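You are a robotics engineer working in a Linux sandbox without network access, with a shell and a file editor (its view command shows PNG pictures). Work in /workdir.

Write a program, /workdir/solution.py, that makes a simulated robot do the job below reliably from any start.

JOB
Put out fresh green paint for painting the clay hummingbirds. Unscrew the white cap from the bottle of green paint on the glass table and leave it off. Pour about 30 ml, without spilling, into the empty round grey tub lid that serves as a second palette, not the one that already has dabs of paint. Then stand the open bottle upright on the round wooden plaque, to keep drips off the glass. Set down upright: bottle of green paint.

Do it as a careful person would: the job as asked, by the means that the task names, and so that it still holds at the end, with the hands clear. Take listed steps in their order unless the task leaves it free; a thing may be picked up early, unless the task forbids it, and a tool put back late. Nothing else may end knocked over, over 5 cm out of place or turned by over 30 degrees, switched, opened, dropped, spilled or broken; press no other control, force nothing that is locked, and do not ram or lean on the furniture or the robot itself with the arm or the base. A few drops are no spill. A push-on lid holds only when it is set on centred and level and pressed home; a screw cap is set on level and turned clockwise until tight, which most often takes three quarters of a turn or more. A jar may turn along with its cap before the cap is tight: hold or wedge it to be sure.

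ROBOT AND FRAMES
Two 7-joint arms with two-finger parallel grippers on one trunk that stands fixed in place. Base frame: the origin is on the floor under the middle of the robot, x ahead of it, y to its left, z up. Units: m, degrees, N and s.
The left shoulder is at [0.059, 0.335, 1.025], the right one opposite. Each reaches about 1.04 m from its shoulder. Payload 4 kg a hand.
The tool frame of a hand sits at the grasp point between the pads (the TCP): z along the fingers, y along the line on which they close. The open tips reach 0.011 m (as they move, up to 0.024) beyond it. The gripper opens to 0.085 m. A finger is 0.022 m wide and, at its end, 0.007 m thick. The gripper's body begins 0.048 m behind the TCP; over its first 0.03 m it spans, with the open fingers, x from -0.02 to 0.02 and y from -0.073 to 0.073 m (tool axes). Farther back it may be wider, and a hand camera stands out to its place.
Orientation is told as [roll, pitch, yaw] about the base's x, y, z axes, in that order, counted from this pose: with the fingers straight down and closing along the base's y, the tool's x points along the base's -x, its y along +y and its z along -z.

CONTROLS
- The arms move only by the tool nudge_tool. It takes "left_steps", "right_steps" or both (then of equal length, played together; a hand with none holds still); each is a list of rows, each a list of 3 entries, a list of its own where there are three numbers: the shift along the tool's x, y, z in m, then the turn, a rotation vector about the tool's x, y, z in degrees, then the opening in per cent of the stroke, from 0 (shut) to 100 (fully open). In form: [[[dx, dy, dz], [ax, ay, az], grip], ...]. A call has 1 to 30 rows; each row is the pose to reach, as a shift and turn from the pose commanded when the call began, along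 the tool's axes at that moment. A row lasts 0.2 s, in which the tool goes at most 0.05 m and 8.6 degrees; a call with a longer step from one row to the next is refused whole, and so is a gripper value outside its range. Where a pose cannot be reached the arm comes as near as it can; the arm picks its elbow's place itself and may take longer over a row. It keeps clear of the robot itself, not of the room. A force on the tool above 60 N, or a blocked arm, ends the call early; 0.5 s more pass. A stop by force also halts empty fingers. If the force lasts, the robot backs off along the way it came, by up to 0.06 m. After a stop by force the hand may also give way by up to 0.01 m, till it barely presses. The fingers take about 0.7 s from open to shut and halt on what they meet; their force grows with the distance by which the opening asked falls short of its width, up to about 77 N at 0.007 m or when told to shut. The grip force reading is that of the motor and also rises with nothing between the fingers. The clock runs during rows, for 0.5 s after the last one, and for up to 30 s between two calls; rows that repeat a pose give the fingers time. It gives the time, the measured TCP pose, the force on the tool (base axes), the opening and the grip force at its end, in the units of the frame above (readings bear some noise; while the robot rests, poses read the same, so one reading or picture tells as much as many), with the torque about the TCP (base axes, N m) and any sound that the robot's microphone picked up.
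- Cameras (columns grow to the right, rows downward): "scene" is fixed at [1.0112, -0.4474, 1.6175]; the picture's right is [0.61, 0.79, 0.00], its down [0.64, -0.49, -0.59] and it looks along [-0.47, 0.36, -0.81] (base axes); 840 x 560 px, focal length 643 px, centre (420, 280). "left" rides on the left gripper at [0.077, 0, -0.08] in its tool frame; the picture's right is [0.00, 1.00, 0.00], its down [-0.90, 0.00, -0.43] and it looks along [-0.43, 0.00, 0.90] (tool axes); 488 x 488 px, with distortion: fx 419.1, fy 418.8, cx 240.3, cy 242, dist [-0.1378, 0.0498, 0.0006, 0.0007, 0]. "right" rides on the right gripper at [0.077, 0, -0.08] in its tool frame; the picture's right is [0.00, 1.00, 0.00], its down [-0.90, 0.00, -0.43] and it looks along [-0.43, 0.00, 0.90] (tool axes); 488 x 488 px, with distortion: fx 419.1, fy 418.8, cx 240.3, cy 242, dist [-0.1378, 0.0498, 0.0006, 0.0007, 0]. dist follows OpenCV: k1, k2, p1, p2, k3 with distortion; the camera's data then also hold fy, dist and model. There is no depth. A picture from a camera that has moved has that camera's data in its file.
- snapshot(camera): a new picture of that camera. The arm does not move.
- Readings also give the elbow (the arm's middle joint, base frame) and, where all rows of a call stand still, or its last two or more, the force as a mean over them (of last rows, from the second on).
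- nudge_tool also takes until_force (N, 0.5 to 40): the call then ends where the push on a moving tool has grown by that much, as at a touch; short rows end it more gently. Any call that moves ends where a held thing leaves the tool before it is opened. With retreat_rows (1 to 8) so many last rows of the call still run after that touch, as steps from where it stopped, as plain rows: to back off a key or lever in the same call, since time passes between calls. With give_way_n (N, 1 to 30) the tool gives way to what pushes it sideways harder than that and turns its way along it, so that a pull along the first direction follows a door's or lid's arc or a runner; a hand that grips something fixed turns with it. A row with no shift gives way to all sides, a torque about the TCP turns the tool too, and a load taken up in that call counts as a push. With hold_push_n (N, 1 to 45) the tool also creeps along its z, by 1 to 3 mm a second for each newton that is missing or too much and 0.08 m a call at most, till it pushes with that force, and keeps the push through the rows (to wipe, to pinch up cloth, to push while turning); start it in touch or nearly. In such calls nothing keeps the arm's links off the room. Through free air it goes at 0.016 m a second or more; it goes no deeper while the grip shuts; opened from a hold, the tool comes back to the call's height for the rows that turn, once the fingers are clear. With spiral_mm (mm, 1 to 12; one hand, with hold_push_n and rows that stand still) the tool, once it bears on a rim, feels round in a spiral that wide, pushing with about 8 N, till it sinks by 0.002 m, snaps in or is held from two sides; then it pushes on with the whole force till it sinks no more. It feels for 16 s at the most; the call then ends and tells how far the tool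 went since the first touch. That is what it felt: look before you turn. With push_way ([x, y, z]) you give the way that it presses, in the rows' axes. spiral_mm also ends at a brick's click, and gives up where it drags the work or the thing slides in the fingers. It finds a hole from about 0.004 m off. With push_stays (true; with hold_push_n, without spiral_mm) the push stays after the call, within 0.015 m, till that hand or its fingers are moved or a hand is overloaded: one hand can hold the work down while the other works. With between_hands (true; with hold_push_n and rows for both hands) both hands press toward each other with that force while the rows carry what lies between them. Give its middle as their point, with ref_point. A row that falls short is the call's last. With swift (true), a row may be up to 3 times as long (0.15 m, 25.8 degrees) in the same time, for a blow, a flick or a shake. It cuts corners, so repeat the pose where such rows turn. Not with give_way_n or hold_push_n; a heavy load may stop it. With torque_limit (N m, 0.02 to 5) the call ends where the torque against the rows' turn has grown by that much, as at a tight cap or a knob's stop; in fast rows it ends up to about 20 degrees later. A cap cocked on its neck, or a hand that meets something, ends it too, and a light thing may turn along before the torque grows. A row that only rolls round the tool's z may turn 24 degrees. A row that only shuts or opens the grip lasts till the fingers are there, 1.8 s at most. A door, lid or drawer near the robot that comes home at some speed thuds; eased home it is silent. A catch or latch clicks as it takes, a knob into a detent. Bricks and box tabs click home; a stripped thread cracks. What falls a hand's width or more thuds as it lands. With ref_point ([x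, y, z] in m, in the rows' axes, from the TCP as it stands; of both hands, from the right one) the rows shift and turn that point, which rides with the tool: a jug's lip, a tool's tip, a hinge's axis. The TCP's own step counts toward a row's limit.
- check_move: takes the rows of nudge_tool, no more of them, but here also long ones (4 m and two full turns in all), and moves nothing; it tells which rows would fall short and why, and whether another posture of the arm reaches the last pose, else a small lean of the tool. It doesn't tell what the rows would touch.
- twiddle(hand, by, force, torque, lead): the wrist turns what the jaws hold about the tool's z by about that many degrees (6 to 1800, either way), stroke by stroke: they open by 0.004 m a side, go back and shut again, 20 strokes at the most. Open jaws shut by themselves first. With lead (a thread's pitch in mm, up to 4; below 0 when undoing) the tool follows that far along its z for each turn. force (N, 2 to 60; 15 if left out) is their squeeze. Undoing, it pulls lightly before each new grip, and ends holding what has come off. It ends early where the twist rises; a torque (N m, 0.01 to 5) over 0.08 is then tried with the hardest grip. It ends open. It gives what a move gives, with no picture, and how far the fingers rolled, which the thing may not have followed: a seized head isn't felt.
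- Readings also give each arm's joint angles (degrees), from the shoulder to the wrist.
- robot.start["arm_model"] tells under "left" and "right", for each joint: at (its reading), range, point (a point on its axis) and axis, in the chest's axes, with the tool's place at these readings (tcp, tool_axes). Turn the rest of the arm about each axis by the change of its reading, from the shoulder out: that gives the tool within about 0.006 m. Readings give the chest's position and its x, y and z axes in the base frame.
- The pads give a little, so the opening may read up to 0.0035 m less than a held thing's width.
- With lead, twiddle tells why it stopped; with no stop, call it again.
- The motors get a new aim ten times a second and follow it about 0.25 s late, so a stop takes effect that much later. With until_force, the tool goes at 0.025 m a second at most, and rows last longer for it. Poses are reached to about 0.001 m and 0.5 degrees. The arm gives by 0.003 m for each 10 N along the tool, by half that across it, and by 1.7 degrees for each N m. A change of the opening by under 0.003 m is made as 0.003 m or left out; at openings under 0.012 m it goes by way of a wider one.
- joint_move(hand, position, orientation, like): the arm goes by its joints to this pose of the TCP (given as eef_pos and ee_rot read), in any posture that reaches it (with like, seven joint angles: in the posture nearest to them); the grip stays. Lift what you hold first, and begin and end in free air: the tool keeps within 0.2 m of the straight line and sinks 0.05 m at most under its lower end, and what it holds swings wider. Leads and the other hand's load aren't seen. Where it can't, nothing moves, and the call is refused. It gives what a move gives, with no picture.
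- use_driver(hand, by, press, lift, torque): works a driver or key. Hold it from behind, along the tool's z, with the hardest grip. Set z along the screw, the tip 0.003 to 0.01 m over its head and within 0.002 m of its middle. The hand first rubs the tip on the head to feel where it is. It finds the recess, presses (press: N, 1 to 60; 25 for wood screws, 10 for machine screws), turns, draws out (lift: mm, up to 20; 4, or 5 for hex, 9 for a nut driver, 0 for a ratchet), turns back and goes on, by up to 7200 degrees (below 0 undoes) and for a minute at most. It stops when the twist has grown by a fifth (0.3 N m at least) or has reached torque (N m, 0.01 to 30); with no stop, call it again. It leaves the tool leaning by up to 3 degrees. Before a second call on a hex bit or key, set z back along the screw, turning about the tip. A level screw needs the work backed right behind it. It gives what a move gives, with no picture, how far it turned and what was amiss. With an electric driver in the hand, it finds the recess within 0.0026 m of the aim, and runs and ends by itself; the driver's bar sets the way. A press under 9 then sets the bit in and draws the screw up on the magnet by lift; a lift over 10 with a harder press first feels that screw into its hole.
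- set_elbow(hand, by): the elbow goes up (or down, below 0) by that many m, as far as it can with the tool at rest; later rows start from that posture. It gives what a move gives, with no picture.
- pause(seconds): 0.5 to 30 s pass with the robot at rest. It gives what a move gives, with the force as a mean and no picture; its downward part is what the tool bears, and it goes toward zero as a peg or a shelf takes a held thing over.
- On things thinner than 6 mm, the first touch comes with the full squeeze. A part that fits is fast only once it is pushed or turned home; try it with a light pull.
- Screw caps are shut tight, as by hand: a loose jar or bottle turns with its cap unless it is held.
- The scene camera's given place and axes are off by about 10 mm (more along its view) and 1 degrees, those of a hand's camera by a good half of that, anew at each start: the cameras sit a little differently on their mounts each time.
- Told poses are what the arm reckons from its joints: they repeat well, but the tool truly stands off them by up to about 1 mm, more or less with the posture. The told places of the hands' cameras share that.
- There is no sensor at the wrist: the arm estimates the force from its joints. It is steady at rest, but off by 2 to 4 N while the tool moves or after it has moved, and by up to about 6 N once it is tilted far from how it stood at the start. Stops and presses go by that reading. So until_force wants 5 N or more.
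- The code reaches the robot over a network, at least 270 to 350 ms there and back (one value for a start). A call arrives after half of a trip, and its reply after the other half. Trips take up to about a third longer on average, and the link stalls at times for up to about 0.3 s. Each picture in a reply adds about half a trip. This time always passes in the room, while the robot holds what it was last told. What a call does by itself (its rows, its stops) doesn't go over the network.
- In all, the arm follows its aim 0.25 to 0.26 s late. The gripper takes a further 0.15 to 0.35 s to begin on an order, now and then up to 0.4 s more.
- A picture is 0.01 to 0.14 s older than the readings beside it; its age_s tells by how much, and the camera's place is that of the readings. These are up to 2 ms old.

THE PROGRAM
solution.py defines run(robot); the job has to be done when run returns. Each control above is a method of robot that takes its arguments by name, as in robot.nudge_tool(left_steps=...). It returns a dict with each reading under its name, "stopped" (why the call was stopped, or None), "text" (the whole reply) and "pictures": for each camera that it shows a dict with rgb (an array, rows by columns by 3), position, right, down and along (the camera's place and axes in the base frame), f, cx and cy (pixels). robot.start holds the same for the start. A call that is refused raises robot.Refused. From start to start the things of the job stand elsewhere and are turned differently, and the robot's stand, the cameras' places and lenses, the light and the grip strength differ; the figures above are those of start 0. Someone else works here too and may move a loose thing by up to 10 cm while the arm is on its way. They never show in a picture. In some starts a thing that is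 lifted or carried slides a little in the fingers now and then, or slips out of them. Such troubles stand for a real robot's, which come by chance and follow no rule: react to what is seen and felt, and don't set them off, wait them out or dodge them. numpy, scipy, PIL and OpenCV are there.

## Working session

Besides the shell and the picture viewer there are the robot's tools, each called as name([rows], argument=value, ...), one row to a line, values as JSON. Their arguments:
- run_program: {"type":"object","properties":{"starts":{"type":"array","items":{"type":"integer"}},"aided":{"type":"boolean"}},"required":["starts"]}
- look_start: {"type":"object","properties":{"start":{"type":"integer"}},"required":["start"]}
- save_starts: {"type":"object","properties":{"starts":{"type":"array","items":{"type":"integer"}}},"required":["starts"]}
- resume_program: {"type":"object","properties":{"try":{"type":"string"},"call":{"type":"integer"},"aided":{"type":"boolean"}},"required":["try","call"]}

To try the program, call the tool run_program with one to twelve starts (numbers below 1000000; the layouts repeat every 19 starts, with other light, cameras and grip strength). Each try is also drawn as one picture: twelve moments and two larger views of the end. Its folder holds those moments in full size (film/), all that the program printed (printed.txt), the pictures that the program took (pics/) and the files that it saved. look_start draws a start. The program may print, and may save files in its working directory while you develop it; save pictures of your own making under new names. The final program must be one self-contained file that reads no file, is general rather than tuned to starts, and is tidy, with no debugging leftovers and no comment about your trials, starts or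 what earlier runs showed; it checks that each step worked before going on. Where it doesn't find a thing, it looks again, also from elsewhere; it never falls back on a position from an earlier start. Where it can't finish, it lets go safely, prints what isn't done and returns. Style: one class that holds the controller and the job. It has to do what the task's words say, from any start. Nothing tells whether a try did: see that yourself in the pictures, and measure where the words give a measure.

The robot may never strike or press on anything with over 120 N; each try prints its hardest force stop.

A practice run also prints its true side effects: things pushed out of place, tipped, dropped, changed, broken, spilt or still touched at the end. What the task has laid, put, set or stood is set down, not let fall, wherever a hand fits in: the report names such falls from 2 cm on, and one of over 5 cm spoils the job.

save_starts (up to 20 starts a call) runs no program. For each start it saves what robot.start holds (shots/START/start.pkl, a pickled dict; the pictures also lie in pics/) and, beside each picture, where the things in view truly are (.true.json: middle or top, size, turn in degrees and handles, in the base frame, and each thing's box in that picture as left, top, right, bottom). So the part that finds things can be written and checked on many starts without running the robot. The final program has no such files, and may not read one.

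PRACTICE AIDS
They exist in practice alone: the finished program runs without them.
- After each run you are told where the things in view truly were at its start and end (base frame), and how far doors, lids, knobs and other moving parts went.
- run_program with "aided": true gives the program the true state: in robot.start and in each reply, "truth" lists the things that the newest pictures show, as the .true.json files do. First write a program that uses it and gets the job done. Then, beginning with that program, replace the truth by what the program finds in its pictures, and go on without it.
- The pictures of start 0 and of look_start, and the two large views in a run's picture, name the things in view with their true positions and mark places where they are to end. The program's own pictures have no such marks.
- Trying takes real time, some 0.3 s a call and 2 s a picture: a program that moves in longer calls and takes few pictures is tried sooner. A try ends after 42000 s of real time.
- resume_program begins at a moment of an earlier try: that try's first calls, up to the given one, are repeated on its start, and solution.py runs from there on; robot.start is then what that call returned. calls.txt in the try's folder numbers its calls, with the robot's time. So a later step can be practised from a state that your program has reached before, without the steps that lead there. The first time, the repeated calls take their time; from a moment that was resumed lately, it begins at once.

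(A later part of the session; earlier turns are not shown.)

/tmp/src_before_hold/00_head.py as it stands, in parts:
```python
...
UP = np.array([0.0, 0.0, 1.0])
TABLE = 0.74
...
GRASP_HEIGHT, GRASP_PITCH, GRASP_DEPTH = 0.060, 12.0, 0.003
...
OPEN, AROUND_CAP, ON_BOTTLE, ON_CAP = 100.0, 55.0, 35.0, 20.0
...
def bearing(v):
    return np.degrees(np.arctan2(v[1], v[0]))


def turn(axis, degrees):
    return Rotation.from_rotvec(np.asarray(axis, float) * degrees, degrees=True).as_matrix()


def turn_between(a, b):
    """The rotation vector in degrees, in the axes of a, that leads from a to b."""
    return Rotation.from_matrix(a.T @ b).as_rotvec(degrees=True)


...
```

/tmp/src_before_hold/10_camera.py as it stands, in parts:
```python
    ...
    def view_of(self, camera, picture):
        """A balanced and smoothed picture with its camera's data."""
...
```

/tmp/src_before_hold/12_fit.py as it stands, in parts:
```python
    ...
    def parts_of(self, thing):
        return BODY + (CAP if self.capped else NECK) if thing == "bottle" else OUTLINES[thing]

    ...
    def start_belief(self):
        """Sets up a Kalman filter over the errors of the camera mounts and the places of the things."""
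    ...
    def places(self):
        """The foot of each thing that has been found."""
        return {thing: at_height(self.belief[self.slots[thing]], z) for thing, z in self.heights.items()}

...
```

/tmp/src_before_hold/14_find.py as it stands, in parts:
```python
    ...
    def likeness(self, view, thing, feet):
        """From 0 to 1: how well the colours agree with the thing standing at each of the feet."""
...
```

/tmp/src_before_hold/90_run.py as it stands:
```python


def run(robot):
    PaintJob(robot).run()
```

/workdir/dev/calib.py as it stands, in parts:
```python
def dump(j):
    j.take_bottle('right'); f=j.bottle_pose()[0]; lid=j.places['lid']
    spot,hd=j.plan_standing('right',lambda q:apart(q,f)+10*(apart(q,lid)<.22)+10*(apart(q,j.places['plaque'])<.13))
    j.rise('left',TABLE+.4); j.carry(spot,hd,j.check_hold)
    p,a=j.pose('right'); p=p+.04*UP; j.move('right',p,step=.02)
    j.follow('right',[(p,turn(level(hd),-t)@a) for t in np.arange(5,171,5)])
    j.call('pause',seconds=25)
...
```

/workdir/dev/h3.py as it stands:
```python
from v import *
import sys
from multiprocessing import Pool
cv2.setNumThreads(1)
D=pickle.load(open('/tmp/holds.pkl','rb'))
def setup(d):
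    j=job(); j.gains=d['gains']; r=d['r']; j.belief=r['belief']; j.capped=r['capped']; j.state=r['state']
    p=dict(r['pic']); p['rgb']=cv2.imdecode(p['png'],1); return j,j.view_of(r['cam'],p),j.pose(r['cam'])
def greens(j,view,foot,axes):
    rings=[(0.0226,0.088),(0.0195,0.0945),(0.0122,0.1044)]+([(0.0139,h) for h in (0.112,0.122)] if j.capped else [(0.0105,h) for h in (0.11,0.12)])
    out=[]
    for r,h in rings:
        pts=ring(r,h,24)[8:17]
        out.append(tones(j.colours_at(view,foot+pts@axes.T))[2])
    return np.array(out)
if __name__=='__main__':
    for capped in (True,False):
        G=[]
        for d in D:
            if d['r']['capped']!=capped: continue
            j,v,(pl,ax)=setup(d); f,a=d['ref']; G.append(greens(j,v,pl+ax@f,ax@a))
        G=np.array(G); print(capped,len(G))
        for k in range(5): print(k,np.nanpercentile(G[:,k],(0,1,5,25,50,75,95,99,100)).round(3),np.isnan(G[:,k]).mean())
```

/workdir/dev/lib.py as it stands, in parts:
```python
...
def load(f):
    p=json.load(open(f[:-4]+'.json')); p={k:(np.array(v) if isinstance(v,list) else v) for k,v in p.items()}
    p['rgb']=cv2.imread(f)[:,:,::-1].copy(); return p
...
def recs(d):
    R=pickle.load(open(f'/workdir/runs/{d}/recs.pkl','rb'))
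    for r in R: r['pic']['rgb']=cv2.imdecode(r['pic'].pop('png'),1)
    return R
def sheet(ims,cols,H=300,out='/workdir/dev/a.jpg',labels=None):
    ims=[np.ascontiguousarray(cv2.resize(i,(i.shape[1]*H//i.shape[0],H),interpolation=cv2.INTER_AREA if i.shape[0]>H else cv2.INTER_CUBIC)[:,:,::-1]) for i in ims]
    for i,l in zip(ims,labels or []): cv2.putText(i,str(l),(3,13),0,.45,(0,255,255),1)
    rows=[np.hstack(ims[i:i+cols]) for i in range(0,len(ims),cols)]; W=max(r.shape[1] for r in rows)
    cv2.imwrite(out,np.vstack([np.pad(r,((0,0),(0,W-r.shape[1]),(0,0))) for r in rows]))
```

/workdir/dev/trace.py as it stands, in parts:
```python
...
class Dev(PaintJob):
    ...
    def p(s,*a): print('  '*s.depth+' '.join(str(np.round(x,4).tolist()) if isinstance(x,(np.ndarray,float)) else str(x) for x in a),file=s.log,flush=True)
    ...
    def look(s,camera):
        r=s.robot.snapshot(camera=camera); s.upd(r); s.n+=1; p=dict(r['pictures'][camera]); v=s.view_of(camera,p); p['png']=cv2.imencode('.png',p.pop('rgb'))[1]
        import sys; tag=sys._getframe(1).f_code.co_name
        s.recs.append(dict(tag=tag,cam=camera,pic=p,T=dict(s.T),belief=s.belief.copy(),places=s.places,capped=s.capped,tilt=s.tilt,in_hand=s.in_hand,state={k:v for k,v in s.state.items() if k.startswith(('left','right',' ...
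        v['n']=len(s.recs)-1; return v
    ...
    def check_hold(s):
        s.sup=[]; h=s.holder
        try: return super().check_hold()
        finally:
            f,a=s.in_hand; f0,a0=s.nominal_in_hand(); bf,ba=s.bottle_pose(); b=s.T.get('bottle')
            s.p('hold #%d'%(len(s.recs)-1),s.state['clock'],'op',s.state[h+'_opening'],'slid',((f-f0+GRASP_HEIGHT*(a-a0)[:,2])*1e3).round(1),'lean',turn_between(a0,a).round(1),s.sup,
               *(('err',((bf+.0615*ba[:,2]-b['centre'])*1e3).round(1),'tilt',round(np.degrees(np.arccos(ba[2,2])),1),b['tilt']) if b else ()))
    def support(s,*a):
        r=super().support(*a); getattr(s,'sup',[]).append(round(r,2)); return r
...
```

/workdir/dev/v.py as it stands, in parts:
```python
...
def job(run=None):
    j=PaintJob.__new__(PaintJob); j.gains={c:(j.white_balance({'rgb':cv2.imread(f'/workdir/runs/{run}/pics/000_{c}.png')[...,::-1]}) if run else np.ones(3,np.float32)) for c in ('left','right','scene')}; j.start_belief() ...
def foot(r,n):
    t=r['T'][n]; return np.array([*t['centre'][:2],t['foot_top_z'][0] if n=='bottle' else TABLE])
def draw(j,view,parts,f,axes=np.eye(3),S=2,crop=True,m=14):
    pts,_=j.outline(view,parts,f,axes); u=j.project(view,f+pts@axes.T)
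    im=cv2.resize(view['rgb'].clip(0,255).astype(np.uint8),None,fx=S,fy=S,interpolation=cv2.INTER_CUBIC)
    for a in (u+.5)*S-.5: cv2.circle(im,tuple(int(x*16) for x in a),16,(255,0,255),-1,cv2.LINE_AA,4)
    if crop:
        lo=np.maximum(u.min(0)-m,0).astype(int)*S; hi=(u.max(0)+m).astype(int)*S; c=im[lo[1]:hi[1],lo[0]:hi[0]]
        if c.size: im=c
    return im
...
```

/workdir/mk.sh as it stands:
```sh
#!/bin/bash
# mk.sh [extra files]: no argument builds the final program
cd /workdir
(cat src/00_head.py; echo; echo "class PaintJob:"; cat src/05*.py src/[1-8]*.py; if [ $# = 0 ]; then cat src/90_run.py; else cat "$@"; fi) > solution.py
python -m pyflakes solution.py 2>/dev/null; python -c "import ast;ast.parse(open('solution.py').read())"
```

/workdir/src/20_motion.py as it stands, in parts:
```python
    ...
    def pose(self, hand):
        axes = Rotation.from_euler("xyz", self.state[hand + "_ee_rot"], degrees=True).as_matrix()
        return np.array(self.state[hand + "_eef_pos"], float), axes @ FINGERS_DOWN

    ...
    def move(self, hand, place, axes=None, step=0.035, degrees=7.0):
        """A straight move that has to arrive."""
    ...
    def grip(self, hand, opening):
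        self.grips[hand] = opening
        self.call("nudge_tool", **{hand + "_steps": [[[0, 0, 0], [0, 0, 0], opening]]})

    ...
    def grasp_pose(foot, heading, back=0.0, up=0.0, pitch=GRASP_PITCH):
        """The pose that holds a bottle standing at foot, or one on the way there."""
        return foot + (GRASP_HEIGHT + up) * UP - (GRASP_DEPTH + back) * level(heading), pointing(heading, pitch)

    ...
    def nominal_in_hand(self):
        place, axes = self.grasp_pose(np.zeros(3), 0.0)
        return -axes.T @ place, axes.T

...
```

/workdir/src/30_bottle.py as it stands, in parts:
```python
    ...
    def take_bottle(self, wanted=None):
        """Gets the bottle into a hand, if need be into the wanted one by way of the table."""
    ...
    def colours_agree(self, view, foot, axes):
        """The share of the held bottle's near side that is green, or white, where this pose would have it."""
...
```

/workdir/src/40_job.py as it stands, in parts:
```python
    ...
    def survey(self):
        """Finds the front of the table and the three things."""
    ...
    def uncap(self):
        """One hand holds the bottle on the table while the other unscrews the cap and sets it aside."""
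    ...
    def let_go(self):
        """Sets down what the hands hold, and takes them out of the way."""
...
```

```bash
cd /workdir; awk '/> stand_on_plaque/{f=1} f' runs/030_start72/log.txt | cut -c1-200 | head -90
```

```text
> stand_on_plaque 230.8 call 111
  > carry 230.8 call 111 [0.7984, -0.2781, 0.74] 4.4021
    hold #55 233.1 op 0.0413 slid [-7.2, -1.7, -1.1] lean [0.0, -3.2, -0.0] [0.56] err [-1.6, -0.8, -0.5] tilt 1.3 2
    hold #56 236.0 op 0.0413 slid [-11.6, -2.1, -3.8] lean [0.0, -6.4, 0.0] [0.49, 0.5, 0.27, 0.06, 0.07] err [-1.5, -0.7, -1.4] tilt 3.5 4
    hold #57 239.3 op 0.0413 slid [-9.9, -1.1, -3.2] lean [0.0, -7.6, -0.0] [0.47, 0.49, 0.49, 0.06, 0.16] err [-1.0, -0.9, -0.1] tilt 1.2 1
    hold #58 242.6 op 0.0413 slid [-10.1, -1.4, -3.0] lean [0.0, -7.6, -0.0] [0.46, 0.45, 0.46, 0.07, 0.15] err [-0.4, -0.7, -0.1] tilt 0.3 0
    hold #59 245.9 op 0.0413 slid [-14.5, -0.6, -5.7] lean [0.0, -9.3, -0.0] [0.38, 0.37, 0.37, 0.05, 0.37] err [-1.5, -0.7, -0.9] tilt 1.7 3
    EXC RuntimeError('the bottle has slid in the fingers')
  EXC RuntimeError('the bottle has slid in the fingers')
> let_go 245.9 call 121
  > put_bottle_down 248.0 call 122
    > carry 248.0 call 122 [0.711, -0.3, 0.74] -21.9227
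      hold #60 250.8 op 0.0413 slid [5.9, -2.4, 20.7] lean [0.0, -46.8, -0.0] [0.31, 0.21, 0.06, 0.27, 0.12] err [32.1, -11.7, 9.4] tilt 37.4 4
    > set_down 250.8 call 124 [0.711, -0.3, 0.74]
      touch right -0.008 [2.1, 2.0, 3.3]
      hold #61 258.3 op 0.0413 slid [11.3, -2.2, 20.1] lean [0.0, -51.3, -0.0] [0.38, 0.38, 0.28, 0.2, 0.26] err [34.7, -13.2, -10.2] tilt 4.7 33
    EXC RuntimeError('the bottle does not stand on the table')
  STOP nudge_tool 261.5 stopped in row 7 (right hand): the force on the tool changed by as much as was asked; the commanded pose now lies on the row's line, as far along as the tool got
  touch right 0.0028 [1.5, 2.1, 4.3]
  > release 261.5 call 128
> stand_on_plaque 269.0 call 131
  > approach 269.0 call 131 right
    sight #62 right bottle False [0.7187, -0.3039, 0.74] moved 0.0 err  [(0.12, 0.32), (0.09, 0.27)]
    > find 276.5 call 135 bottle
      sight #63 right bottle False [0.7187, -0.3039, 0.74] moved 0.0 err  [(0.17, 0.3), (0.05, 0.23)]
      sight #64 scene bottle False None  err  [(0.08, 0.1)]
      sight #65 left bottle False None  err  []
      sight #66 scene bottle False None  err  [(0.08, 0.16)]
      sight #67 right bottle False None  err  [(0.1, 0.29)]
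      sight #68 scene bottle False None  err  [(0.1, 0.13)]
      sight #69 left bottle False None  err  [(0.0, 0.24), (0.0, 0.2)]
      sight #70 scene bottle False None  err  [(0.14, 0.18)]
      sight #71 left bottle False None  err  []
      sight #72 scene bottle False None  err  [(0.07, 0.09)]
      sight #73 right bottle False None  err  [(0.08, 0.24)]
      EXC RuntimeError('the bottle is not found')
    EXC RuntimeError('the bottle is not found')
  EXC RuntimeError('the bottle is not found')
> let_go 310.9 call 153
> survey 313.6 call 155
  sight #74 left lid True [0.7943, 0.2414, 0.74] moved 0.2 err [2.3, 0.4] [(0.86, 0.9), (0.86, 0.9)]
  sight #75 right lid False [0.7943, 0.2414, 0.74] moved 0.0 err  [(0.0, 0.0)]
  sight #74 left plaque False [0.7984, -0.2781, 0.74] moved 0.0 err  [(0.07, 0.18), (0.02, 0.31)]
  sight #75 right plaque True [0.7983, -0.278, 0.74] moved 0.1 err [-2.7, -1.0] [(0.68, 0.74), (0.65, 0.7)]
  sight #74 left bottle False None  err  [(0.0, 0.26)]
  sight #75 right bottle False None  err  [(0.29, 0.43)]
  > find 321.2 call 159 bottle
    sight #76 scene bottle False None  err  [(0.07, 0.16)]
    sight #77 left bottle False None  err  []
    sight #78 scene bottle False None  err  [(0.1, 0.13)]
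    sight #79 right bottle False None  err  [(0.09, 0.26)]
    sight #80 scene bottle False None  err  [(0.08, 0.11)]
    sight #81 left bottle False None  err  [(0.02, 0.24), (0.0, 0.22)]
    sight #82 scene bottle False None  err  [(0.1, 0.16)]
    sight #83 left bottle False None  err  []
    sight #84 scene bottle False None  err  [(0.08, 0.12)]
    sight #85 right bottle False None  err  [(0.08, 0.26)]
    EXC RuntimeError('the bottle is not found')
  EXC RuntimeError('the bottle is not found')
> let_go 355.4 call 175
> survey 358.1 call 177
  sight #86 left lid True [0.7944, 0.2414, 0.74] moved 0.1 err [2.4, 0.4] [(0.87, 0.91), (0.86, 0.9)]
  sight #87 right lid False [0.7944, 0.2414, 0.74] moved 0.0 err  [(0.0, 0.0)]
  sight #86 left plaque False [0.7983, -0.278, 0.74] moved 0.0 err  [(0.02, 0.27), (0.02, 0.25)]
  sight #87 right plaque True [0.7984, -0.2781, 0.74] moved 0.1 err [-2.6, -1.1] [(0.66, 0.75), (0.65, 0.74)]
  sight #86 left bottle False None  err  [(0.0, 0.24)]
  sight #87 right bottle False None  err  [(0.22, 0.32)]
  > find 365.2 call 181 bottle
    sight #88 scene bottle False None  err  [(0.03, 0.12)]
    sight #89 left bottle False None  err  []
    sight #90 scene bottle False None  err  [(0.1, 0.12)]
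    sight #91 right bottle False None  err  [(0.08, 0.25)]
    sight #92 scene bottle False None  err  [(0.1, 0.13)]
    sight #93 left bottle False None  err  [(0.0, 0.23), (0.0, 0.21)]
    sight #94 scene bottle False None  err  [(0.1, 0.13)]
    sight #95 left bottle False None  err  []
    sight #96 scene bottle False None  err  [(0.09, 0.12)]
    sight #97 right bottle False None  err  [(0.07, 0.24)]
    EXC RuntimeError('the bottle is not found')
  EXC RuntimeError('the bottle is not found')
> let_go 399.6 call 197
> survey 402.2 call 199
  sight #98 left lid True [0.7945, 0.2414, 0.74] moved 0.1 err [2.5, 0.4] [(0.84, 0.88), (0.84, 0.88)]
  sight #99 right lid False [0.7945, 0.2414, 0.74] moved 0.0 err  [(0.0, 0.0)]
  sight #98 left plaque False [0.7984, -0.2781, 0.74] moved 0.0 err  [(0.08, 0.23), (0.01, 0.31)]
  sight #99 right plaque True [0.7985, -0.2781, 0.74] moved 0.2 err [-2.5, -1.1] [(0.67, 0.76), (0.67, 0.76)]
  sight #98 left bottle False None  err  [(0.0, 0.23)]
  sight #99 right bottle False None  err  [(0.25, 0.38)]
  > find 409.4 call 203 bottle
    sight #100 scene bottle False None  err  [(0.07, 0.1)]
```

```bash
cd /workdir; cut -c1-200 runs/030_start77/log.txt | head -70
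```

```text
> survey 0.0 call 0
  sight #0 left lid True [0.9014, 0.0452, 0.74]  err [-0.6, 5.2] [(0.92, 0.92), (0.92, 0.92)]
  sight #1 right lid True [0.9015, 0.0423, 0.74] moved 2.9 err [-0.5, 2.3] [(1.0, 1.0), (1.0, 1.0)]
  sight #0 left plaque False None  err  [(0.11, 0.24), (0.11, 0.19)]
  sight #1 right plaque True [0.7456, -0.363, 0.74]  err [3.6, 4.0] [(0.43, 0.69), (0.2, 0.32)]
  sight #0 left bottle False None  err  []
  sight #1 right bottle True [0.7308, -0.2124, 0.74]  err [-0.2, 2.6] [(0.64, 0.73)]
> uncap 17.2 call 4
  > approach 17.2 call 4 right
    sight #2 right bottle True [0.7328, -0.2146, 0.74] moved 3.0 err [1.8, 0.4] [(0.45, 0.6), (0.45, 0.59)]
    sight #3 right bottle True [0.734, -0.2151, 0.74] moved 1.3 err [3.0, -0.1] [(0.5, 0.65), (0.49, 0.65)]
    sight #4 right bottle True [0.7347, -0.2154, 0.74] moved 0.8 err [3.7, -0.4] [(0.56, 0.75), (0.56, 0.75)]
    sight #5 right bottle True [0.7349, -0.2156, 0.74] moved 0.3 err [3.9, -0.6] [(0.52, 0.74), (0.51, 0.74)]
    sight #6 right bottle True [0.7352, -0.2158, 0.74] moved 0.3 err [4.2, -0.8] [(0.44, 0.71), (0.43, 0.7)]
  > close_on_bottle 35.6 call 15 right
    sight #7 right bottle True [0.7355, -0.2156, 0.74] moved 0.2 err [4.5, -0.6] [(0.33, 0.61), (0.33, 0.61)]
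    hold #8 38.1 op 0.042 slid [0.0, 0.5, 2.3] lean [0.0, -0.0, -0.0] [0.57] err [4.9, -1.0, -0.7] tilt 0.4 0
  > carry 38.1 call 18 [0.709, 0.17, 0.74] 27.9812
    hold #9 41.2 op 0.0415 slid [-0.7, 0.6, 2.2] lean [0.0, -0.1, -0.0] [0.6] err [4.3, -1.5, -0.9] tilt 0.1 0
    hold #10 44.1 op 0.0415 slid [-0.5, 1.2, 2.4] lean [0.0, -0.1, -0.0] [0.61] err [5.0, -0.8, -0.6] tilt 0.1 0
    hold #11 47.1 op 0.0415 slid [-0.1, 1.3, 2.6] lean [0.0, 0.1, -0.0] [0.61] err [5.3, -0.3, -0.7] tilt 0.2 0
    hold #12 49.9 op 0.0415 slid [0.1, 0.8, 2.4] lean [-0.0, -0.3, -0.0] [0.66] err [5.3, 0.5, -0.2] tilt 0.2 0
    hold #13 52.6 op 0.0413 slid [-4.5, 1.2, 3.7] lean [-0.0, -6.7, -0.0] [0.58] err [7.6, 3.2, -0.4] tilt 6.4 2
  > set_down 52.6 call 28 [0.709, 0.17, 0.74]
    STOP nudge_tool 58.0 stopped in row 11 (right hand): the force on the tool changed by as much as was asked; the commanded pose now lies on the row's line, as far along as the tool got
    touch right -0.0002 [1.3, -1.6, 0.0]
    hold #14 58.0 op 0.0413 slid [-4.2, 0.6, 3.9] lean [-0.0, -6.7, -0.0] [0.63] err [8.2, 3.2, -1.5] tilt 0.4 4
  > reach_for_cap 58.0 call 31 left
    sight #15 left bottle True [0.7103, 0.1666, 0.74] moved 3.9 err [8.3, 0.6] [(0.15, 0.51), (0.15, 0.51)]
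    sight #16 left bottle False [0.7103, 0.1666, 0.74] moved 0.0 err  [(0.21, 0.41), (0.0, 0.23)]
    EXC RuntimeError('the cap is not seen from above')
  EXC RuntimeError('the cap is not seen from above')
> let_go 73.9 call 37
  > release 78.2 call 39
> uncap 84.4 call 42
  > approach 84.4 call 42 right
    sight #17 right bottle True [0.705, 0.1653, 0.74] moved 5.4 err [8.0, 1.3] [(0.52, 0.69), (0.51, 0.68)]
    sight #18 right bottle True [0.7047, 0.1653, 0.74] moved 0.3 err [7.7, 1.3] [(0.51, 0.71), (0.5, 0.7)]
    sight #19 right bottle True [0.7046, 0.1653, 0.74] moved 0.1 err [7.6, 1.3] [(0.57, 0.78), (0.56, 0.78)]
    sight #20 right bottle True [0.7046, 0.1654, 0.74] moved 0.0 err [7.6, 1.4] [(0.52, 0.81), (0.51, 0.81)]
    sight #21 right bottle True [0.7045, 0.1654, 0.74] moved 0.1 err [7.5, 1.4] [(0.6, 0.72), (0.6, 0.71)]
  > close_on_bottle 108.2 call 55 right
    sight #22 right bottle True [0.7058, 0.1636, 0.74] moved 1.5 err [6.8, 1.6] [(0.32, 0.59), (0.32, 0.59)]
    hold #23 111.1 op 0.0413 slid [0.0, 1.7, 1.4] lean [0.0, 0.0, 0.0] [0.56] err [7.0, 1.4, -0.6] tilt 0.0 0
  > reach_for_cap 111.1 call 58 left
    sight #24 left bottle True [0.7035, 0.1622, 0.74] moved 2.7 err [4.5, 0.2] [(0.17, 0.68), (0.17, 0.68)]
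    sight #25 left bottle True [0.7015, 0.1621, 0.74] moved 2.0 err [2.5, 0.1] [(0.42, 0.62), (0.41, 0.62)]
    sight #26 right bottle True [0.7018, 0.1622, 0.74] moved 0.3 err [2.8, 0.2] [(0.32, 0.6), (0.32, 0.6)]
  > unscrew 135.3 call 67 left
    STOP twiddle 170.1 it has come off its thread and is still held
  > put_cap_down 172.6 call 70 left
    STOP nudge_tool 180.9 stopped in row 12 (left hand): the force on the tool changed by as much as was asked; the commanded pose now lies on the row's line, as far along as the tool got
    touch left -0.0008 [-2.2, -1.0, 3.0]
> pour 185.9 call 76
  > find 185.9 call 76 lid
    sight #28 left lid True [0.9022, 0.0394, 0.74] moved 2.2 err [0.2, -0.6] [(0.96, 0.96), (0.96, 0.96)]
  > carry 194.8 call 79 [0.9051, 0.0287, 0.74]
    hold #29 197.3 op 0.0413 slid [-0.2, 0.6, -0.1] lean [-0.0, -0.3, -0.0] [0.59] err [5.2, 2.2, -0.5] tilt 0.3 0
    hold #30 200.2 op 0.0413 slid [-0.9, 0.5, -0.4] lean [-0.0, 0.1, 0.0] [0.65] err [5.0, 1.0, -0.9] tilt 0.3 0
    hold #31 203.7 op 0.0413 slid [-0.4, 1.0, -0.4] lean [-0.0, 0.2, 0.0] [0.66] err [4.5, 0.3, -0.2] tilt 0.1 0
    hold #32 206.7 op 0.0413 slid [-1.3, 0.2, -1.0] lean [-0.0, 0.1, 0.0] [0.66] err [4.4, 0.3, -0.4] tilt 0.2 0
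  hold #33 219.7 op 0.0413 slid [-0.7, 1.8, 0.1] lean [0.0, -0.4, 0.0] [0.52] err [5.1, 0.4, 1.0] tilt 45.1 45
  sight #34 left lid True [0.9026, 0.0399, 0.74] moved 0.7 err [0.6, -0.1] [(0.75, 0.96), (0.74, 0.94)]
  > dose 219.7 call 92 [0.9026, 0.0399, 0.74]
    paint #35 219.7 tilt 45.0 ml 0.0 area 0.0 (0.78, 0.97)
    paint #36 224.2 tilt 63.0 ml 0.0 area 0.0 (0.8, 0.97)
    hold #37 224.2 op 0.0413 slid [-3.4, 2.0, -1.5] lean [-0.0, -4.7, 0.0] [0.45, 0.44, 0.48, 0.44, 0.25] err [7.5, 0.4, 1.0] tilt 63.2 63
    paint #38 228.0 tilt 66.0 ml 0.0 area 0.0 (0.79, 0.97)
    hold #39 228.0 op 0.0413 slid [-4.0, 2.0, -1.3] lean [-0.0, -4.6, 0.0] [0.43, 0.43, 0.44, 0.44, 0.44] err [7.4, -0.9, 0.7] tilt 66.0 66
    paint #40 231.6 tilt 69.0 ml 0.0 area 0.0 (0.79, 0.98)
```

```bash
cd /workdir/dev; cat > h7.py <<'EOF'
from v import *
import sys
run=sys.argv[1]; idx=[int(a) for a in sys.argv[2:]]
R=recs(run); j=job(run)
ims=[];L=[]
for i in idx:
    r=R[i]; j.belief=r['belief']; j.capped=r['capped']; j.state=r['state']; v=j.view_of(r['cam'],r['pic'])
    if r['tag']=='check_hold':
        place,axes=j.pose(r['cam']); f,a=R[i+1]['in_hand']; f,a=place+axes@f,axes@a
        L.append('#%d fit %.2f agree %.2f'%(i,j.support(v,j.parts_of('bottle'),f,a),j.colours_agree(v,f,a)))
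    else:
        f,a=foot(r,'bottle'),np.eye(3); L.append('#%d true %.2f like %.2f'%(i,j.support(v,j.parts_of('bottle'),f,a),j.likeness(v,'bottle',f[None])[0]))
    ims.append(draw(j,v,j.parts_of('bottle'),f,a,S=1 if r['tag']=='check_hold' else 3,crop=r['tag']!='check_hold',m=30))
sheet(ims,3,488,labels=L)
EOF
python h7.py 030_start72 56 59 60 61 62 63
```

```text
(no output)
```

View /workdir/dev/a.jpg

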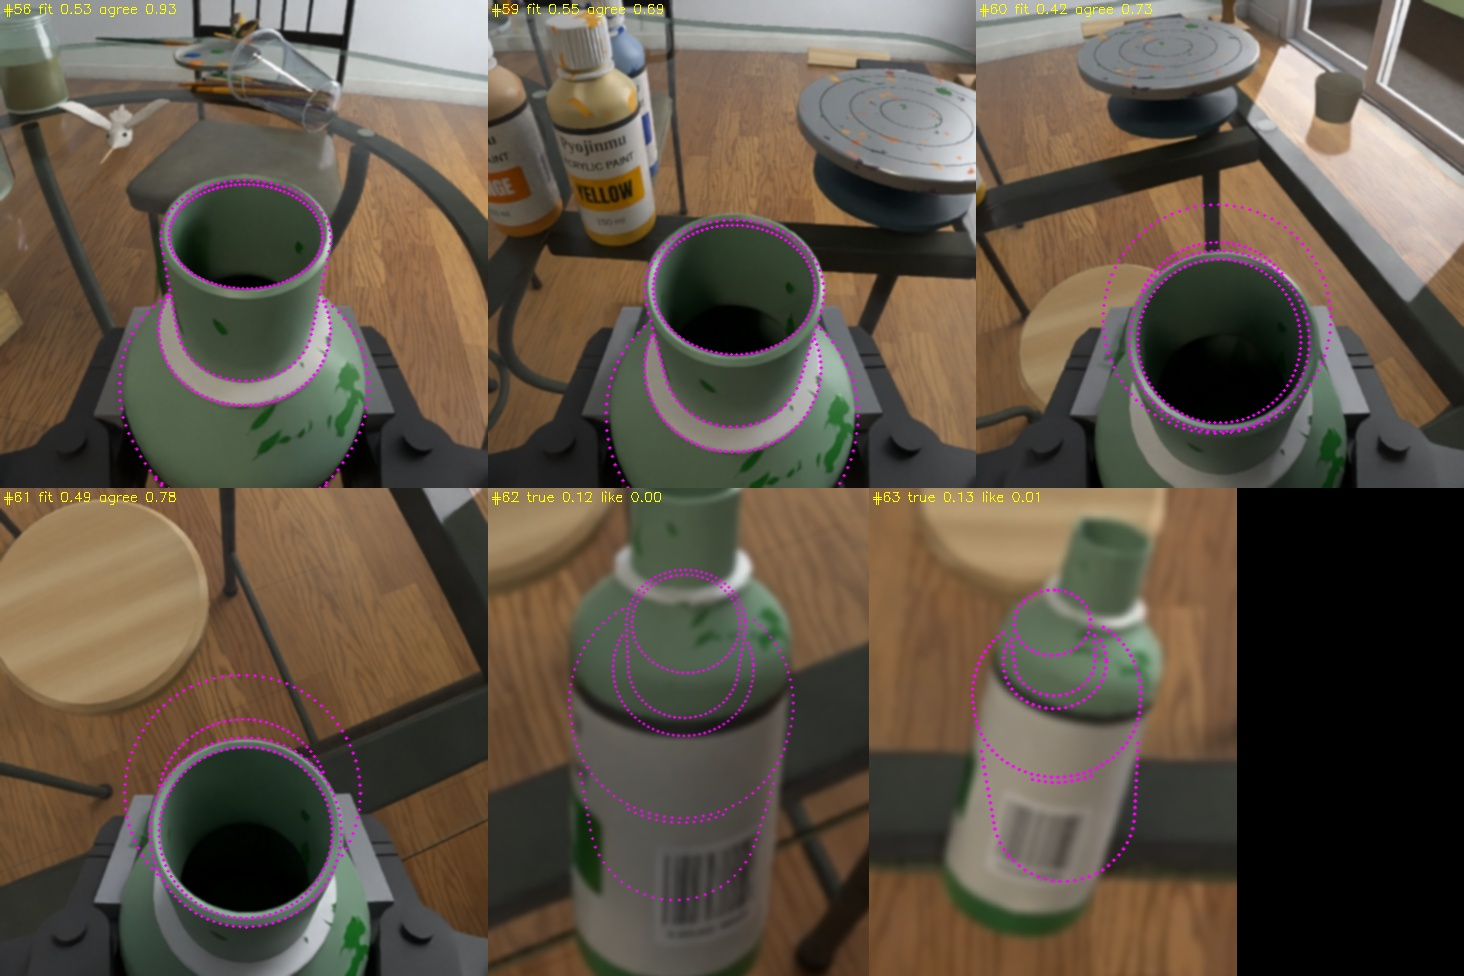

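```bash
cd /workdir; cat > dev/gather.py <<'EOF'


class Gather(Dev):
    def series(s,n,rng):
        h=s.holder; place,axes=s.pose(h); heading=bearing(axes[:,2]); foot=s.places['bottle']
        s.grip(h,60.0)
        for k in range(n):
            t=rng.random(); sunk=np.clip(.026*t+rng.normal(0,.004),0,.026); lean=np.clip(20*t+rng.normal(0,4),-4,21); deep=np.clip(.009*t+rng.normal(0,.003),-.004,.010)
            s.move(h,*s.grasp_pose(foot,heading,-deep,sunk,GRASP_PITCH+lean),step=.015)
            s.gathered(h)
        s.move(h,place,axes,step=.015); s.grip(h,ON_BOTTLE)
    def gathered(s,h): s.look(h)
    def run(s):
        rng=np.random.default_rng(int(s.state['left_eef_pos'][0]*1e4+s.gains['right'][0]*1e4))
        s.survey(); s.take_bottle(); s.series(14,rng); s.check_hold(); s.uncap(); s.series(20,rng); s.check_hold(); s.let_go()
def run(robot):
    d=Gather(robot)
    try: d.run()
    except Exception as e: d.p(traceback.format_exc()); print('CRASH',repr(e)[:200])
    pickle.dump(d.recs,open('recs.pkl','wb'))
EOF
./mk.sh dev/trace.py dev/gather.py; python - <<'EOF'
import pickle
R=pickle.load(open('/workdir/runs/030_start72/recs.pkl','rb'))
for i in (59,60,61,62,63,75,99): print(i,R[i]['T']['bottle'])
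EOF
```

```text
59 {'name': 'bottle of green paint', 'centre': [0.796, -0.278, 0.823], 'size': [0.046, 0.046, 0.123], 'yaw': 170.0, 'tilt': 3, 'foot_top_z': [0.76, 0.886]}
60 {'name': 'bottle of green paint', 'centre': [0.709, -0.298, 0.825], 'size': [0.046, 0.046, 0.123], 'yaw': 143.0, 'tilt': 4, 'foot_top_z': [0.762, 0.889]}
61 {'name': 'bottle of green paint', 'centre': [0.68, -0.289, 0.807], 'size': [0.046, 0.046, 0.123], 'yaw': 140.0, 'tilt': 33, 'foot_top_z': [0.74, 0.873]}
62 {'name': 'bottle of green paint', 'centre': [0.678, -0.291, 0.8], 'size': [0.046, 0.046, 0.123], 'yaw': 142.0, 'tilt': 33, 'foot_top_z': [0.734, 0.867]}
63 {'name': 'bottle of green paint', 'centre': [0.678, -0.291, 0.8], 'size': [0.046, 0.046, 0.123], 'yaw': 142.0, 'tilt': 33, 'foot_top_z': [0.734, 0.867]}
75 {'name': 'bottle of green paint', 'centre': [0.678, -0.291, 0.8], 'size': [0.046, 0.046, 0.123], 'yaw': 142.0, 'tilt': 33, 'foot_top_z': [0.734, 0.867]}
99 {'name': 'bottle of green paint', 'centre': [0.678, -0.291, 0.8], 'size': [0.046, 0.046, 0.123], 'yaw': 142.0, 'tilt': 33, 'foot_top_z': [0.734, 0.867]}
```

run_program(starts=[72,77,66,97,103], aided=true)

```text
start 72: the program ran to its end; ended at 216 s after 128 calls; force stops 0; side effects: none; picture: runs/031_start72/film.png
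truly, at the start (base frame, m): bottle of green paint middle [0.846, -0.095, 0.801], turned 171.0 degrees; spare tub lid middle [0.792, 0.241, 0.745], turned 179.0 degrees; round wooden plaque middle [0.801, -0.277, 0.746], turned -88.0 degrees; bottle cap middle [0.846, -0.095, 0.857], turned 171.0 degrees
truly, at the end (base frame, m): bottle of green paint middle [0.707, 0.175, 0.801], turned -168.0 degrees; spare tub lid middle [0.792, 0.241, 0.745], turned 179.0 degrees; round wooden plaque middle [0.801, -0.277, 0.746], turned -88.0 degrees; bottle cap middle [0.695, 0.31, 0.749], turned 142.0 degrees; wooden stirring stick middle [0.968, 0.289, 0.814], turned 8.0 degrees; brush jar middle [0.98, 0.28, 0.797], turned 0.0 degrees; pot lid middle [0.975, 0.43, 0.787], turned -90.0 degrees; pot of red paint middle [0.975, 0.43, 0.765], turned -90.0 degrees; pot lid middle [0.972, 0.525, 0.787], turned -90.0 degrees; pot of white paint middle [0.972, 0.525, 0.765], turned -90.0 degrees; bottle cap middle [0.958, -0.13, 0.857], turned -100.0 degrees
truly, parts that move: turntable plate turns from 0 (shut) to 360 (open) degrees: -0 at the start, -0 to -0 on the way, -0 at the end

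start 77: the program ran to its end; ended at 221 s after 130 calls; force stops 0; side effects: none; picture: runs/031_start77/film.png
truly, at the start (base frame, m): bottle of green paint middle [0.731, -0.215, 0.801], turned -50.0 degrees; spare tub lid middle [0.902, 0.04, 0.745], turned -168.0 degrees; round wooden plaque middle [0.742, -0.367, 0.746], turned 3.0 degrees; bottle cap middle [0.731, -0.215, 0.857], turned -50.0 degrees
truly, at the end (base frame, m): bottle of green paint middle [0.706, 0.168, 0.801], turned -15.0 degrees; spare tub lid middle [0.902, 0.04, 0.745], turned -168.0 degrees; round wooden plaque middle [0.742, -0.367, 0.746], turned 3.0 degrees; bottle cap middle [0.7, 0.311, 0.749], turned -65.0 degrees; pot lid middle [0.975, 0.33, 0.787], turned -90.0 degrees; wooden stirring stick middle [0.968, 0.189, 0.814], turned 8.0 degrees; pot lid middle [0.972, 0.425, 0.787], turned -90.0 degrees; pot of red paint middle [0.975, 0.33, 0.765], turned -90.0 degrees; brush jar middle [0.98, 0.18, 0.797], turned 0.0 degrees; pot of white paint middle [0.972, 0.425, 0.765], turned -90.0 degrees; pot lid middle [1.065, 0.32, 0.787], turned -90.0 degrees
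truly, parts that move: turntable plate turns from 0 (shut) to 360 (open) degrees: -0 at the start, -0 to -0 on the way, -0 at the end

start 66: the program ran to its end; ended at 210 s after 118 calls; force stops 0; side effects: none; picture: runs/031_start66/film.png
truly, at the start (base frame, m): bottle of green paint middle [0.68, 0.092, 0.801], turned -62.0 degrees; spare tub lid middle [0.789, -0.045, 0.745], turned -50.0 degrees; round wooden plaque middle [0.754, -0.239, 0.746], turned -133.0 degrees; bottle cap middle [0.68, 0.092, 0.857], turned -62.0 degrees
truly, at the end (base frame, m): bottle of green paint middle [0.684, 0.09, 0.801], turned -62.0 degrees; spare tub lid middle [0.789, -0.045, 0.745], turned -50.0 degrees; round wooden plaque middle [0.754, -0.239, 0.746], turned -133.0 degrees; bottle cap middle [0.652, 0.219, 0.749], turned -116.0 degrees; wooden stirring stick middle [0.918, 0.189, 0.814], turned 8.0 degrees; brush jar middle [0.93, 0.18, 0.797], turned 0.0 degrees; pot lid middle [0.925, 0.33, 0.787], turned -90.0 degrees; pot of red paint middle [0.925, 0.33, 0.765], turned -90.0 degrees; pot lid middle [0.922, 0.425, 0.787], turned -90.0 degrees; pot of white paint middle [0.922, 0.425, 0.765], turned -90.0 degrees; bottle cap middle [0.908, -0.23, 0.857], turned -100.0 degrees; pot lid middle [1.015, 0.32, 0.787], turned -90.0 degrees; bottle of orange paint middle [0.908, -0.23, 0.801], turned -100.0 degrees

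start 97: the program ran to its end; ended at 227 s after 128 calls; force stops 0; side effects: none; picture: runs/031_start97/film.png
truly, at the start (base frame, m): bottle of green paint middle [0.691, -0.131, 0.801], turned 73.0 degrees; spare tub lid middle [0.797, 0.203, 0.745], turned -165.0 degrees; round wooden plaque middle [0.794, -0.351, 0.746], turned 90.0 degrees; bottle cap middle [0.691, -0.131, 0.857], turned 73.0 degrees
truly, at the end (base frame, m): bottle of green paint middle [0.712, 0.128, 0.801], turned 101.0 degrees; spare tub lid middle [0.797, 0.203, 0.745], turned -165.0 degrees; round wooden plaque middle [0.794, -0.351, 0.746], turned 90.0 degrees; bottle cap middle [0.704, 0.289, 0.749], turned 43.0 degrees; wooden stirring stick middle [0.968, 0.239, 0.814], turned 8.0 degrees; brush jar middle [0.98, 0.23, 0.797], turned 0.0 degrees; pot lid middle [0.975, 0.38, 0.787], turned -90.0 degrees; pot of red paint middle [0.975, 0.38, 0.765], turned -90.0 degrees; pot lid middle [0.972, 0.475, 0.787], turned -90.0 degrees; pot of white paint middle [0.972, 0.475, 0.765], turned -90.0 degrees; bottle cap middle [0.958, -0.18, 0.857], turned -100.0 degrees; pot lid middle [1.065, 0.37, 0.787], turned -90.0 degrees
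truly, parts that move: turntable plate turns from 0 (shut) to 360 (open) degrees: -0 at the start, -0 to -0 on the way, -0 at the end

start 103: the program ran to its end; ended at 217 s after 126 calls; force stops 0; side effects: none; picture: runs/031_start103/film.png
truly, at the start (base frame, m): bottle of green paint middle [0.729, -0.008, 0.801], turned -114.0 degrees; spare tub lid middle [0.78, 0.309, 0.745], turned -56.0 degrees; round wooden plaque middle [0.803, -0.107, 0.746], turned 175.0 degrees; bottle cap middle [0.729, -0.008, 0.857], turned -114.0 degrees; bottle cap middle [0.905, -0.245, 0.857], turned -80.0 degrees
truly, at the end (base frame, m): bottle of green paint middle [0.659, 0.092, 0.801], turned -109.0 degrees; spare tub lid middle [0.78, 0.309, 0.745], turned -56.0 degrees; round wooden plaque middle [0.803, -0.107, 0.746], turned 175.0 degrees; bottle cap middle [0.653, 0.23, 0.749], turned -155.0 degrees; wooden stirring stick middle [0.918, 0.239, 0.814], turned 8.0 degrees; brush jar middle [0.93, 0.23, 0.797], turned 0.0 degrees; pot lid middle [0.925, 0.38, 0.787], turned -90.0 degrees; pot of red paint middle [0.925, 0.38, 0.765], turned -90.0 degrees; bottle cap middle [0.908, -0.18, 0.857], turned -100.0 degrees; pot lid middle [0.922, 0.475, 0.787], turned -90.0 degrees; bottle of orange paint middle [0.908, -0.18, 0.801], turned -100.0 degrees; pot of white paint middle [0.922, 0.475, 0.765], turned -90.0 degrees; pot lid middle [1.015, 0.37, 0.787], turned -90.0 degrees
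```

```bash
cd /workdir/dev; cat > g1.py <<'EOF'
from v import *
D=[]
for d in sorted(glob.glob('/workdir/runs/031*/recs.pkl')):
    run=d.split('/')[-2]; R=pickle.load(open(d,'rb')); j=job(run)
    for i,r in enumerate(R):
        if r['tag']=='gathered':
            j.state=r['state']; pl,ax=j.pose(r['cam']); t=r['T']['bottle']; f=np.array([*t['centre'][:2],TABLE])
            A=turn(UP,bearing(ax[:,2]))
            D.append(dict(run=run,i=i,r=r,ref=(ax.T@(f-pl),ax.T@A),gains=j.gains,tilt=t['tilt']))
pickle.dump(D,open('/tmp/gath.pkl','wb')); print(len(D),max(d['tilt'] for d in D))
from h3 import setup
ims=[];L=[]
for d in [d for d in D if d['run']=='031_start72'][6:26:2]+[d for d in D if d['run']=='031_start77'][8:28:2]:
    j,v,(pl,ax)=setup(d); f,a=d['ref']; f0,a0=j.nominal_in_hand()
    ims.append(draw(j,v,j.parts_of('bottle'),pl+ax@f,ax@a,S=1,crop=False)); L.append('%s %.0f'%(((f-f0+GRASP_HEIGHT*(a-a0)[:,2])*1e3).round(),turn_between(a0,a)[1]))
sheet(ims,5,320,labels=L)
EOF
python g1.py
```

```text
170 0
```

View /workdir/dev/a.jpg

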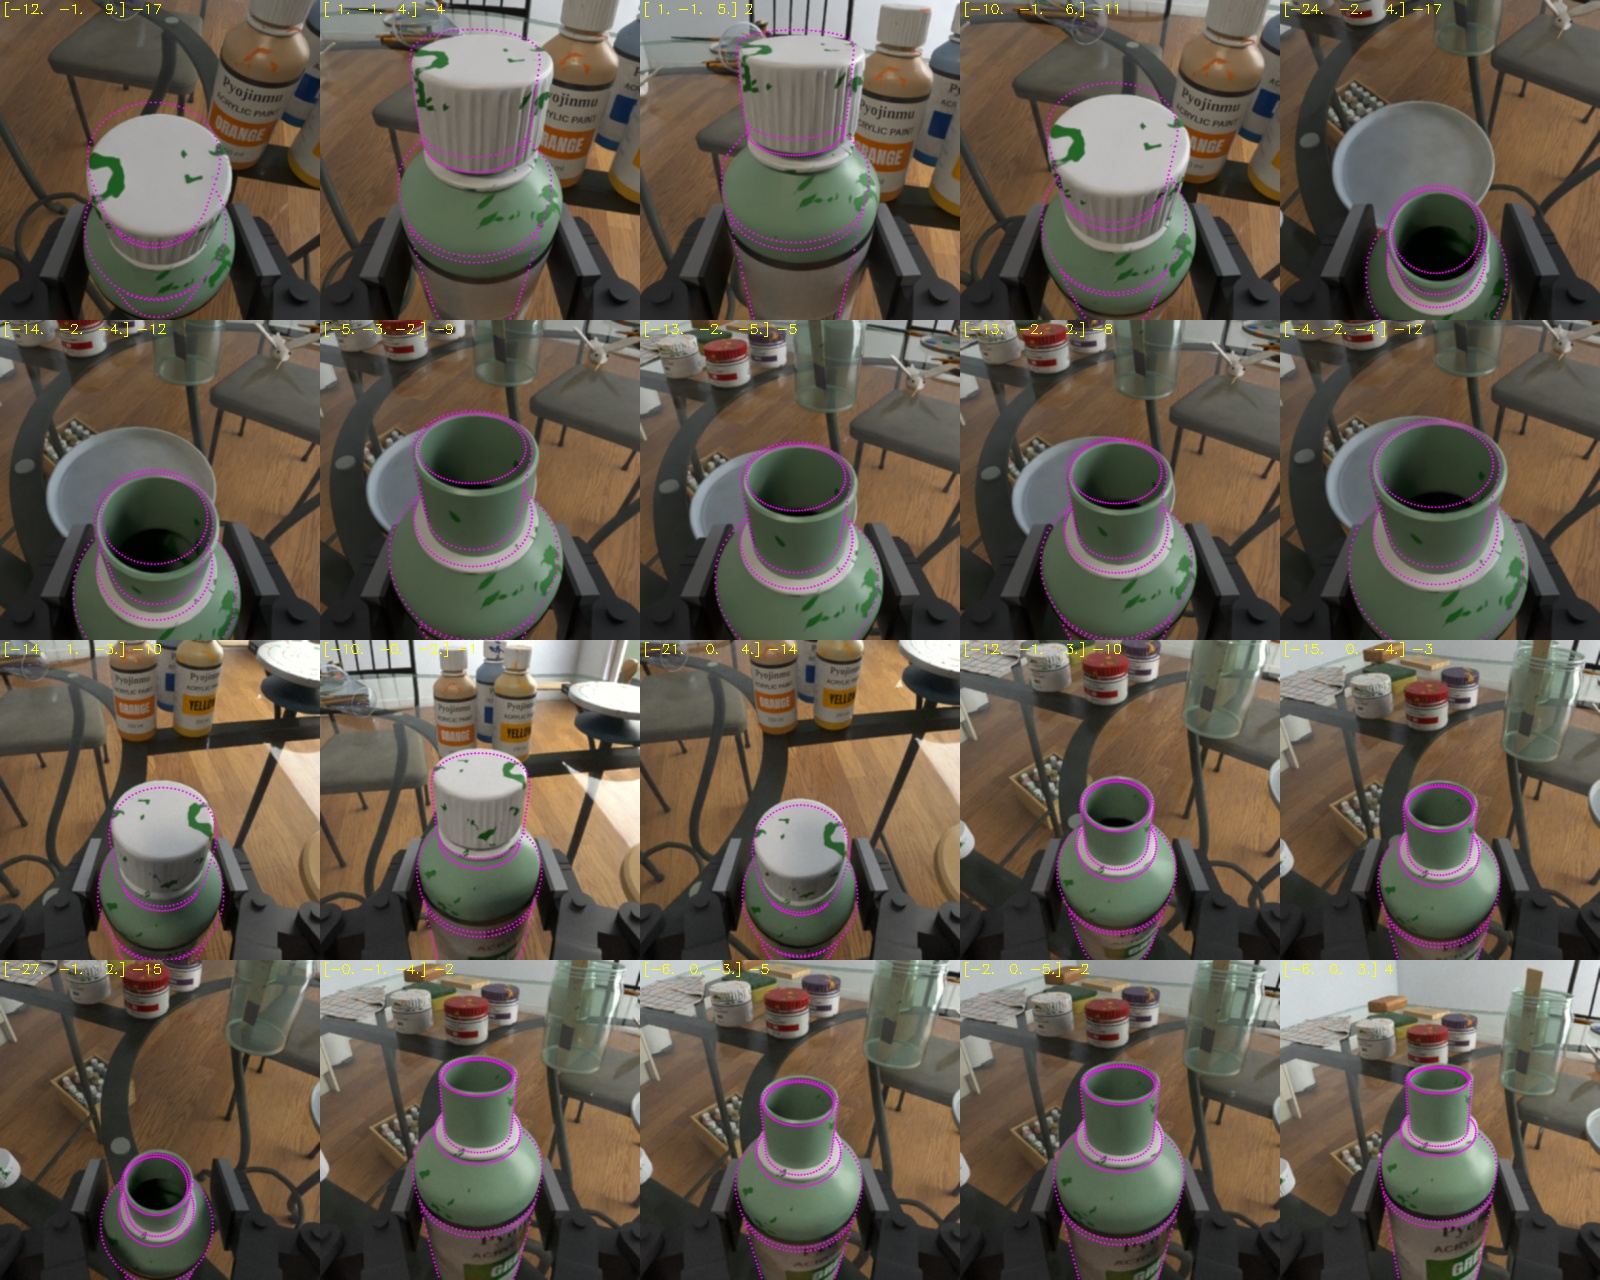

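```bash
cd /workdir; ./mk.sh; cd dev; cat > g2.py <<'EOF'
from v import *
import sys
from multiprocessing import Pool
cv2.setNumThreads(1)
G_=pickle.load(open('/tmp/gath.pkl','rb'))
# real slide pictures with hand-made reference
R=recs('030_start72'); j=job('030_start72')
for i in (60,61):
    r=R[i]; r['pic']['png']=cv2.imencode('.png',r['pic'].pop('rgb'))[1]
    f,a=R[60]['in_hand']; a2=turn([0,1,0],-4)@a; f2=f+GRASP_HEIGHT*(a-a2)[:,2]+[-.004,0,-.003]
    for k in range(4): G_.append(dict(run='030_start72',i=i,r=r,ref=(f2,a2),gains=j.gains))
def setup(d,cls):
    j=cls.__new__(cls); j.start_belief(); j.pouring=False; j.gains=d['gains']; r=d['r']; j.belief=r['belief']; j.capped=r['capped']; j.state=r['state']
    p=dict(r['pic']); p['rgb']=cv2.imdecode(p['png'],1); v=j.view_of(r['cam'],p); j.holder=r['cam']; j.holds=lambda *a:True; j.look=lambda c:v
    return j,v
def trial(a):
    k,cls,big=a; d=G_[k]; j,v=setup(d,cls); rng=np.random.default_rng(k)
    rf,ra=d['ref']; t=(rng.uniform(1,2) if big else rng.choice([0,1.])*rng.uniform(.5,1.2))
    pa=turn([0,1,0],t*rng.uniform(2,5))@ra; pf=rf+GRASP_HEIGHT*(ra-pa)[:,2]+t*np.array([rng.uniform(.002,.006),rng.normal(0,.001),rng.uniform(0,.006)])
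    j.in_hand=pf,pa; t0=time.process_time(); ok=j.check_hold(); t0=time.process_time()-t0; f,a=j.in_hand
    return ok,np.linalg.norm((f+.123*a[:,2])-(rf+.123*ra[:,2]))*1e3,turn_between(ra,a)[1],t0,d['r']['capped'],(f-rf)@ra[:,2]*1e3
def test(cls,show=True):
    for big in (0,1):
        with Pool(2) as p: o=np.array(p.map(trial,[(k,cls,big) for k in range(len(G_))]),float)
        for c in (1,0):
            x=o[o[:,4]==c]; s=x[x[:,0]==1]
            print(cls.__name__,'big' if big else 'small','capped' if c else 'open  ','n',len(x),'unseen',int((x[:,0]==0).sum()),'lean |err| 50/90/100',np.percentile(abs(s[:,2]),(50,90,100)).round(1),'>8:',int((abs(s[:,2])>8).sum()),'mouth',np.percentile(s[:,1],(50,90,100)).round(1),'t %.2f'%x[:,3].mean())
        if show: print('   bad:',[(G_[k]['run'][-3:],G_[k]['i'],int(o[k,0]),round(o[k,1]),round(o[k,2])) for k in range(len(o)) if not o[k,0] or abs(o[k,2])>8 or o[k,1]>9])
if __name__=='__main__': test(PaintJob)
EOF
time python g2.py
```

```text
Traceback (most recent call last):
  File "/workdir/dev/g2.py", line 29, in <module>
    if __name__=='__main__': test(PaintJob)
                             ~~~~^^^^^^^^^^
  File "/workdir/dev/g2.py", line 24, in test
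    with Pool(2) as p: o=np.array(p.map(trial,[(k,cls,big) for k in range(len(G_))]),float)
                                  ~~~~~^^^^^^^^^^^^^^^^^^^^^^^^^^^^^^^^^^^^^^^^^^^^^
_pickle.PicklingError: Can't pickle <class 'PaintJob'>: attribute lookup PaintJob on builtins failed

real	0m1.420s
user	0m1.283s
sys	0m0.135s
```

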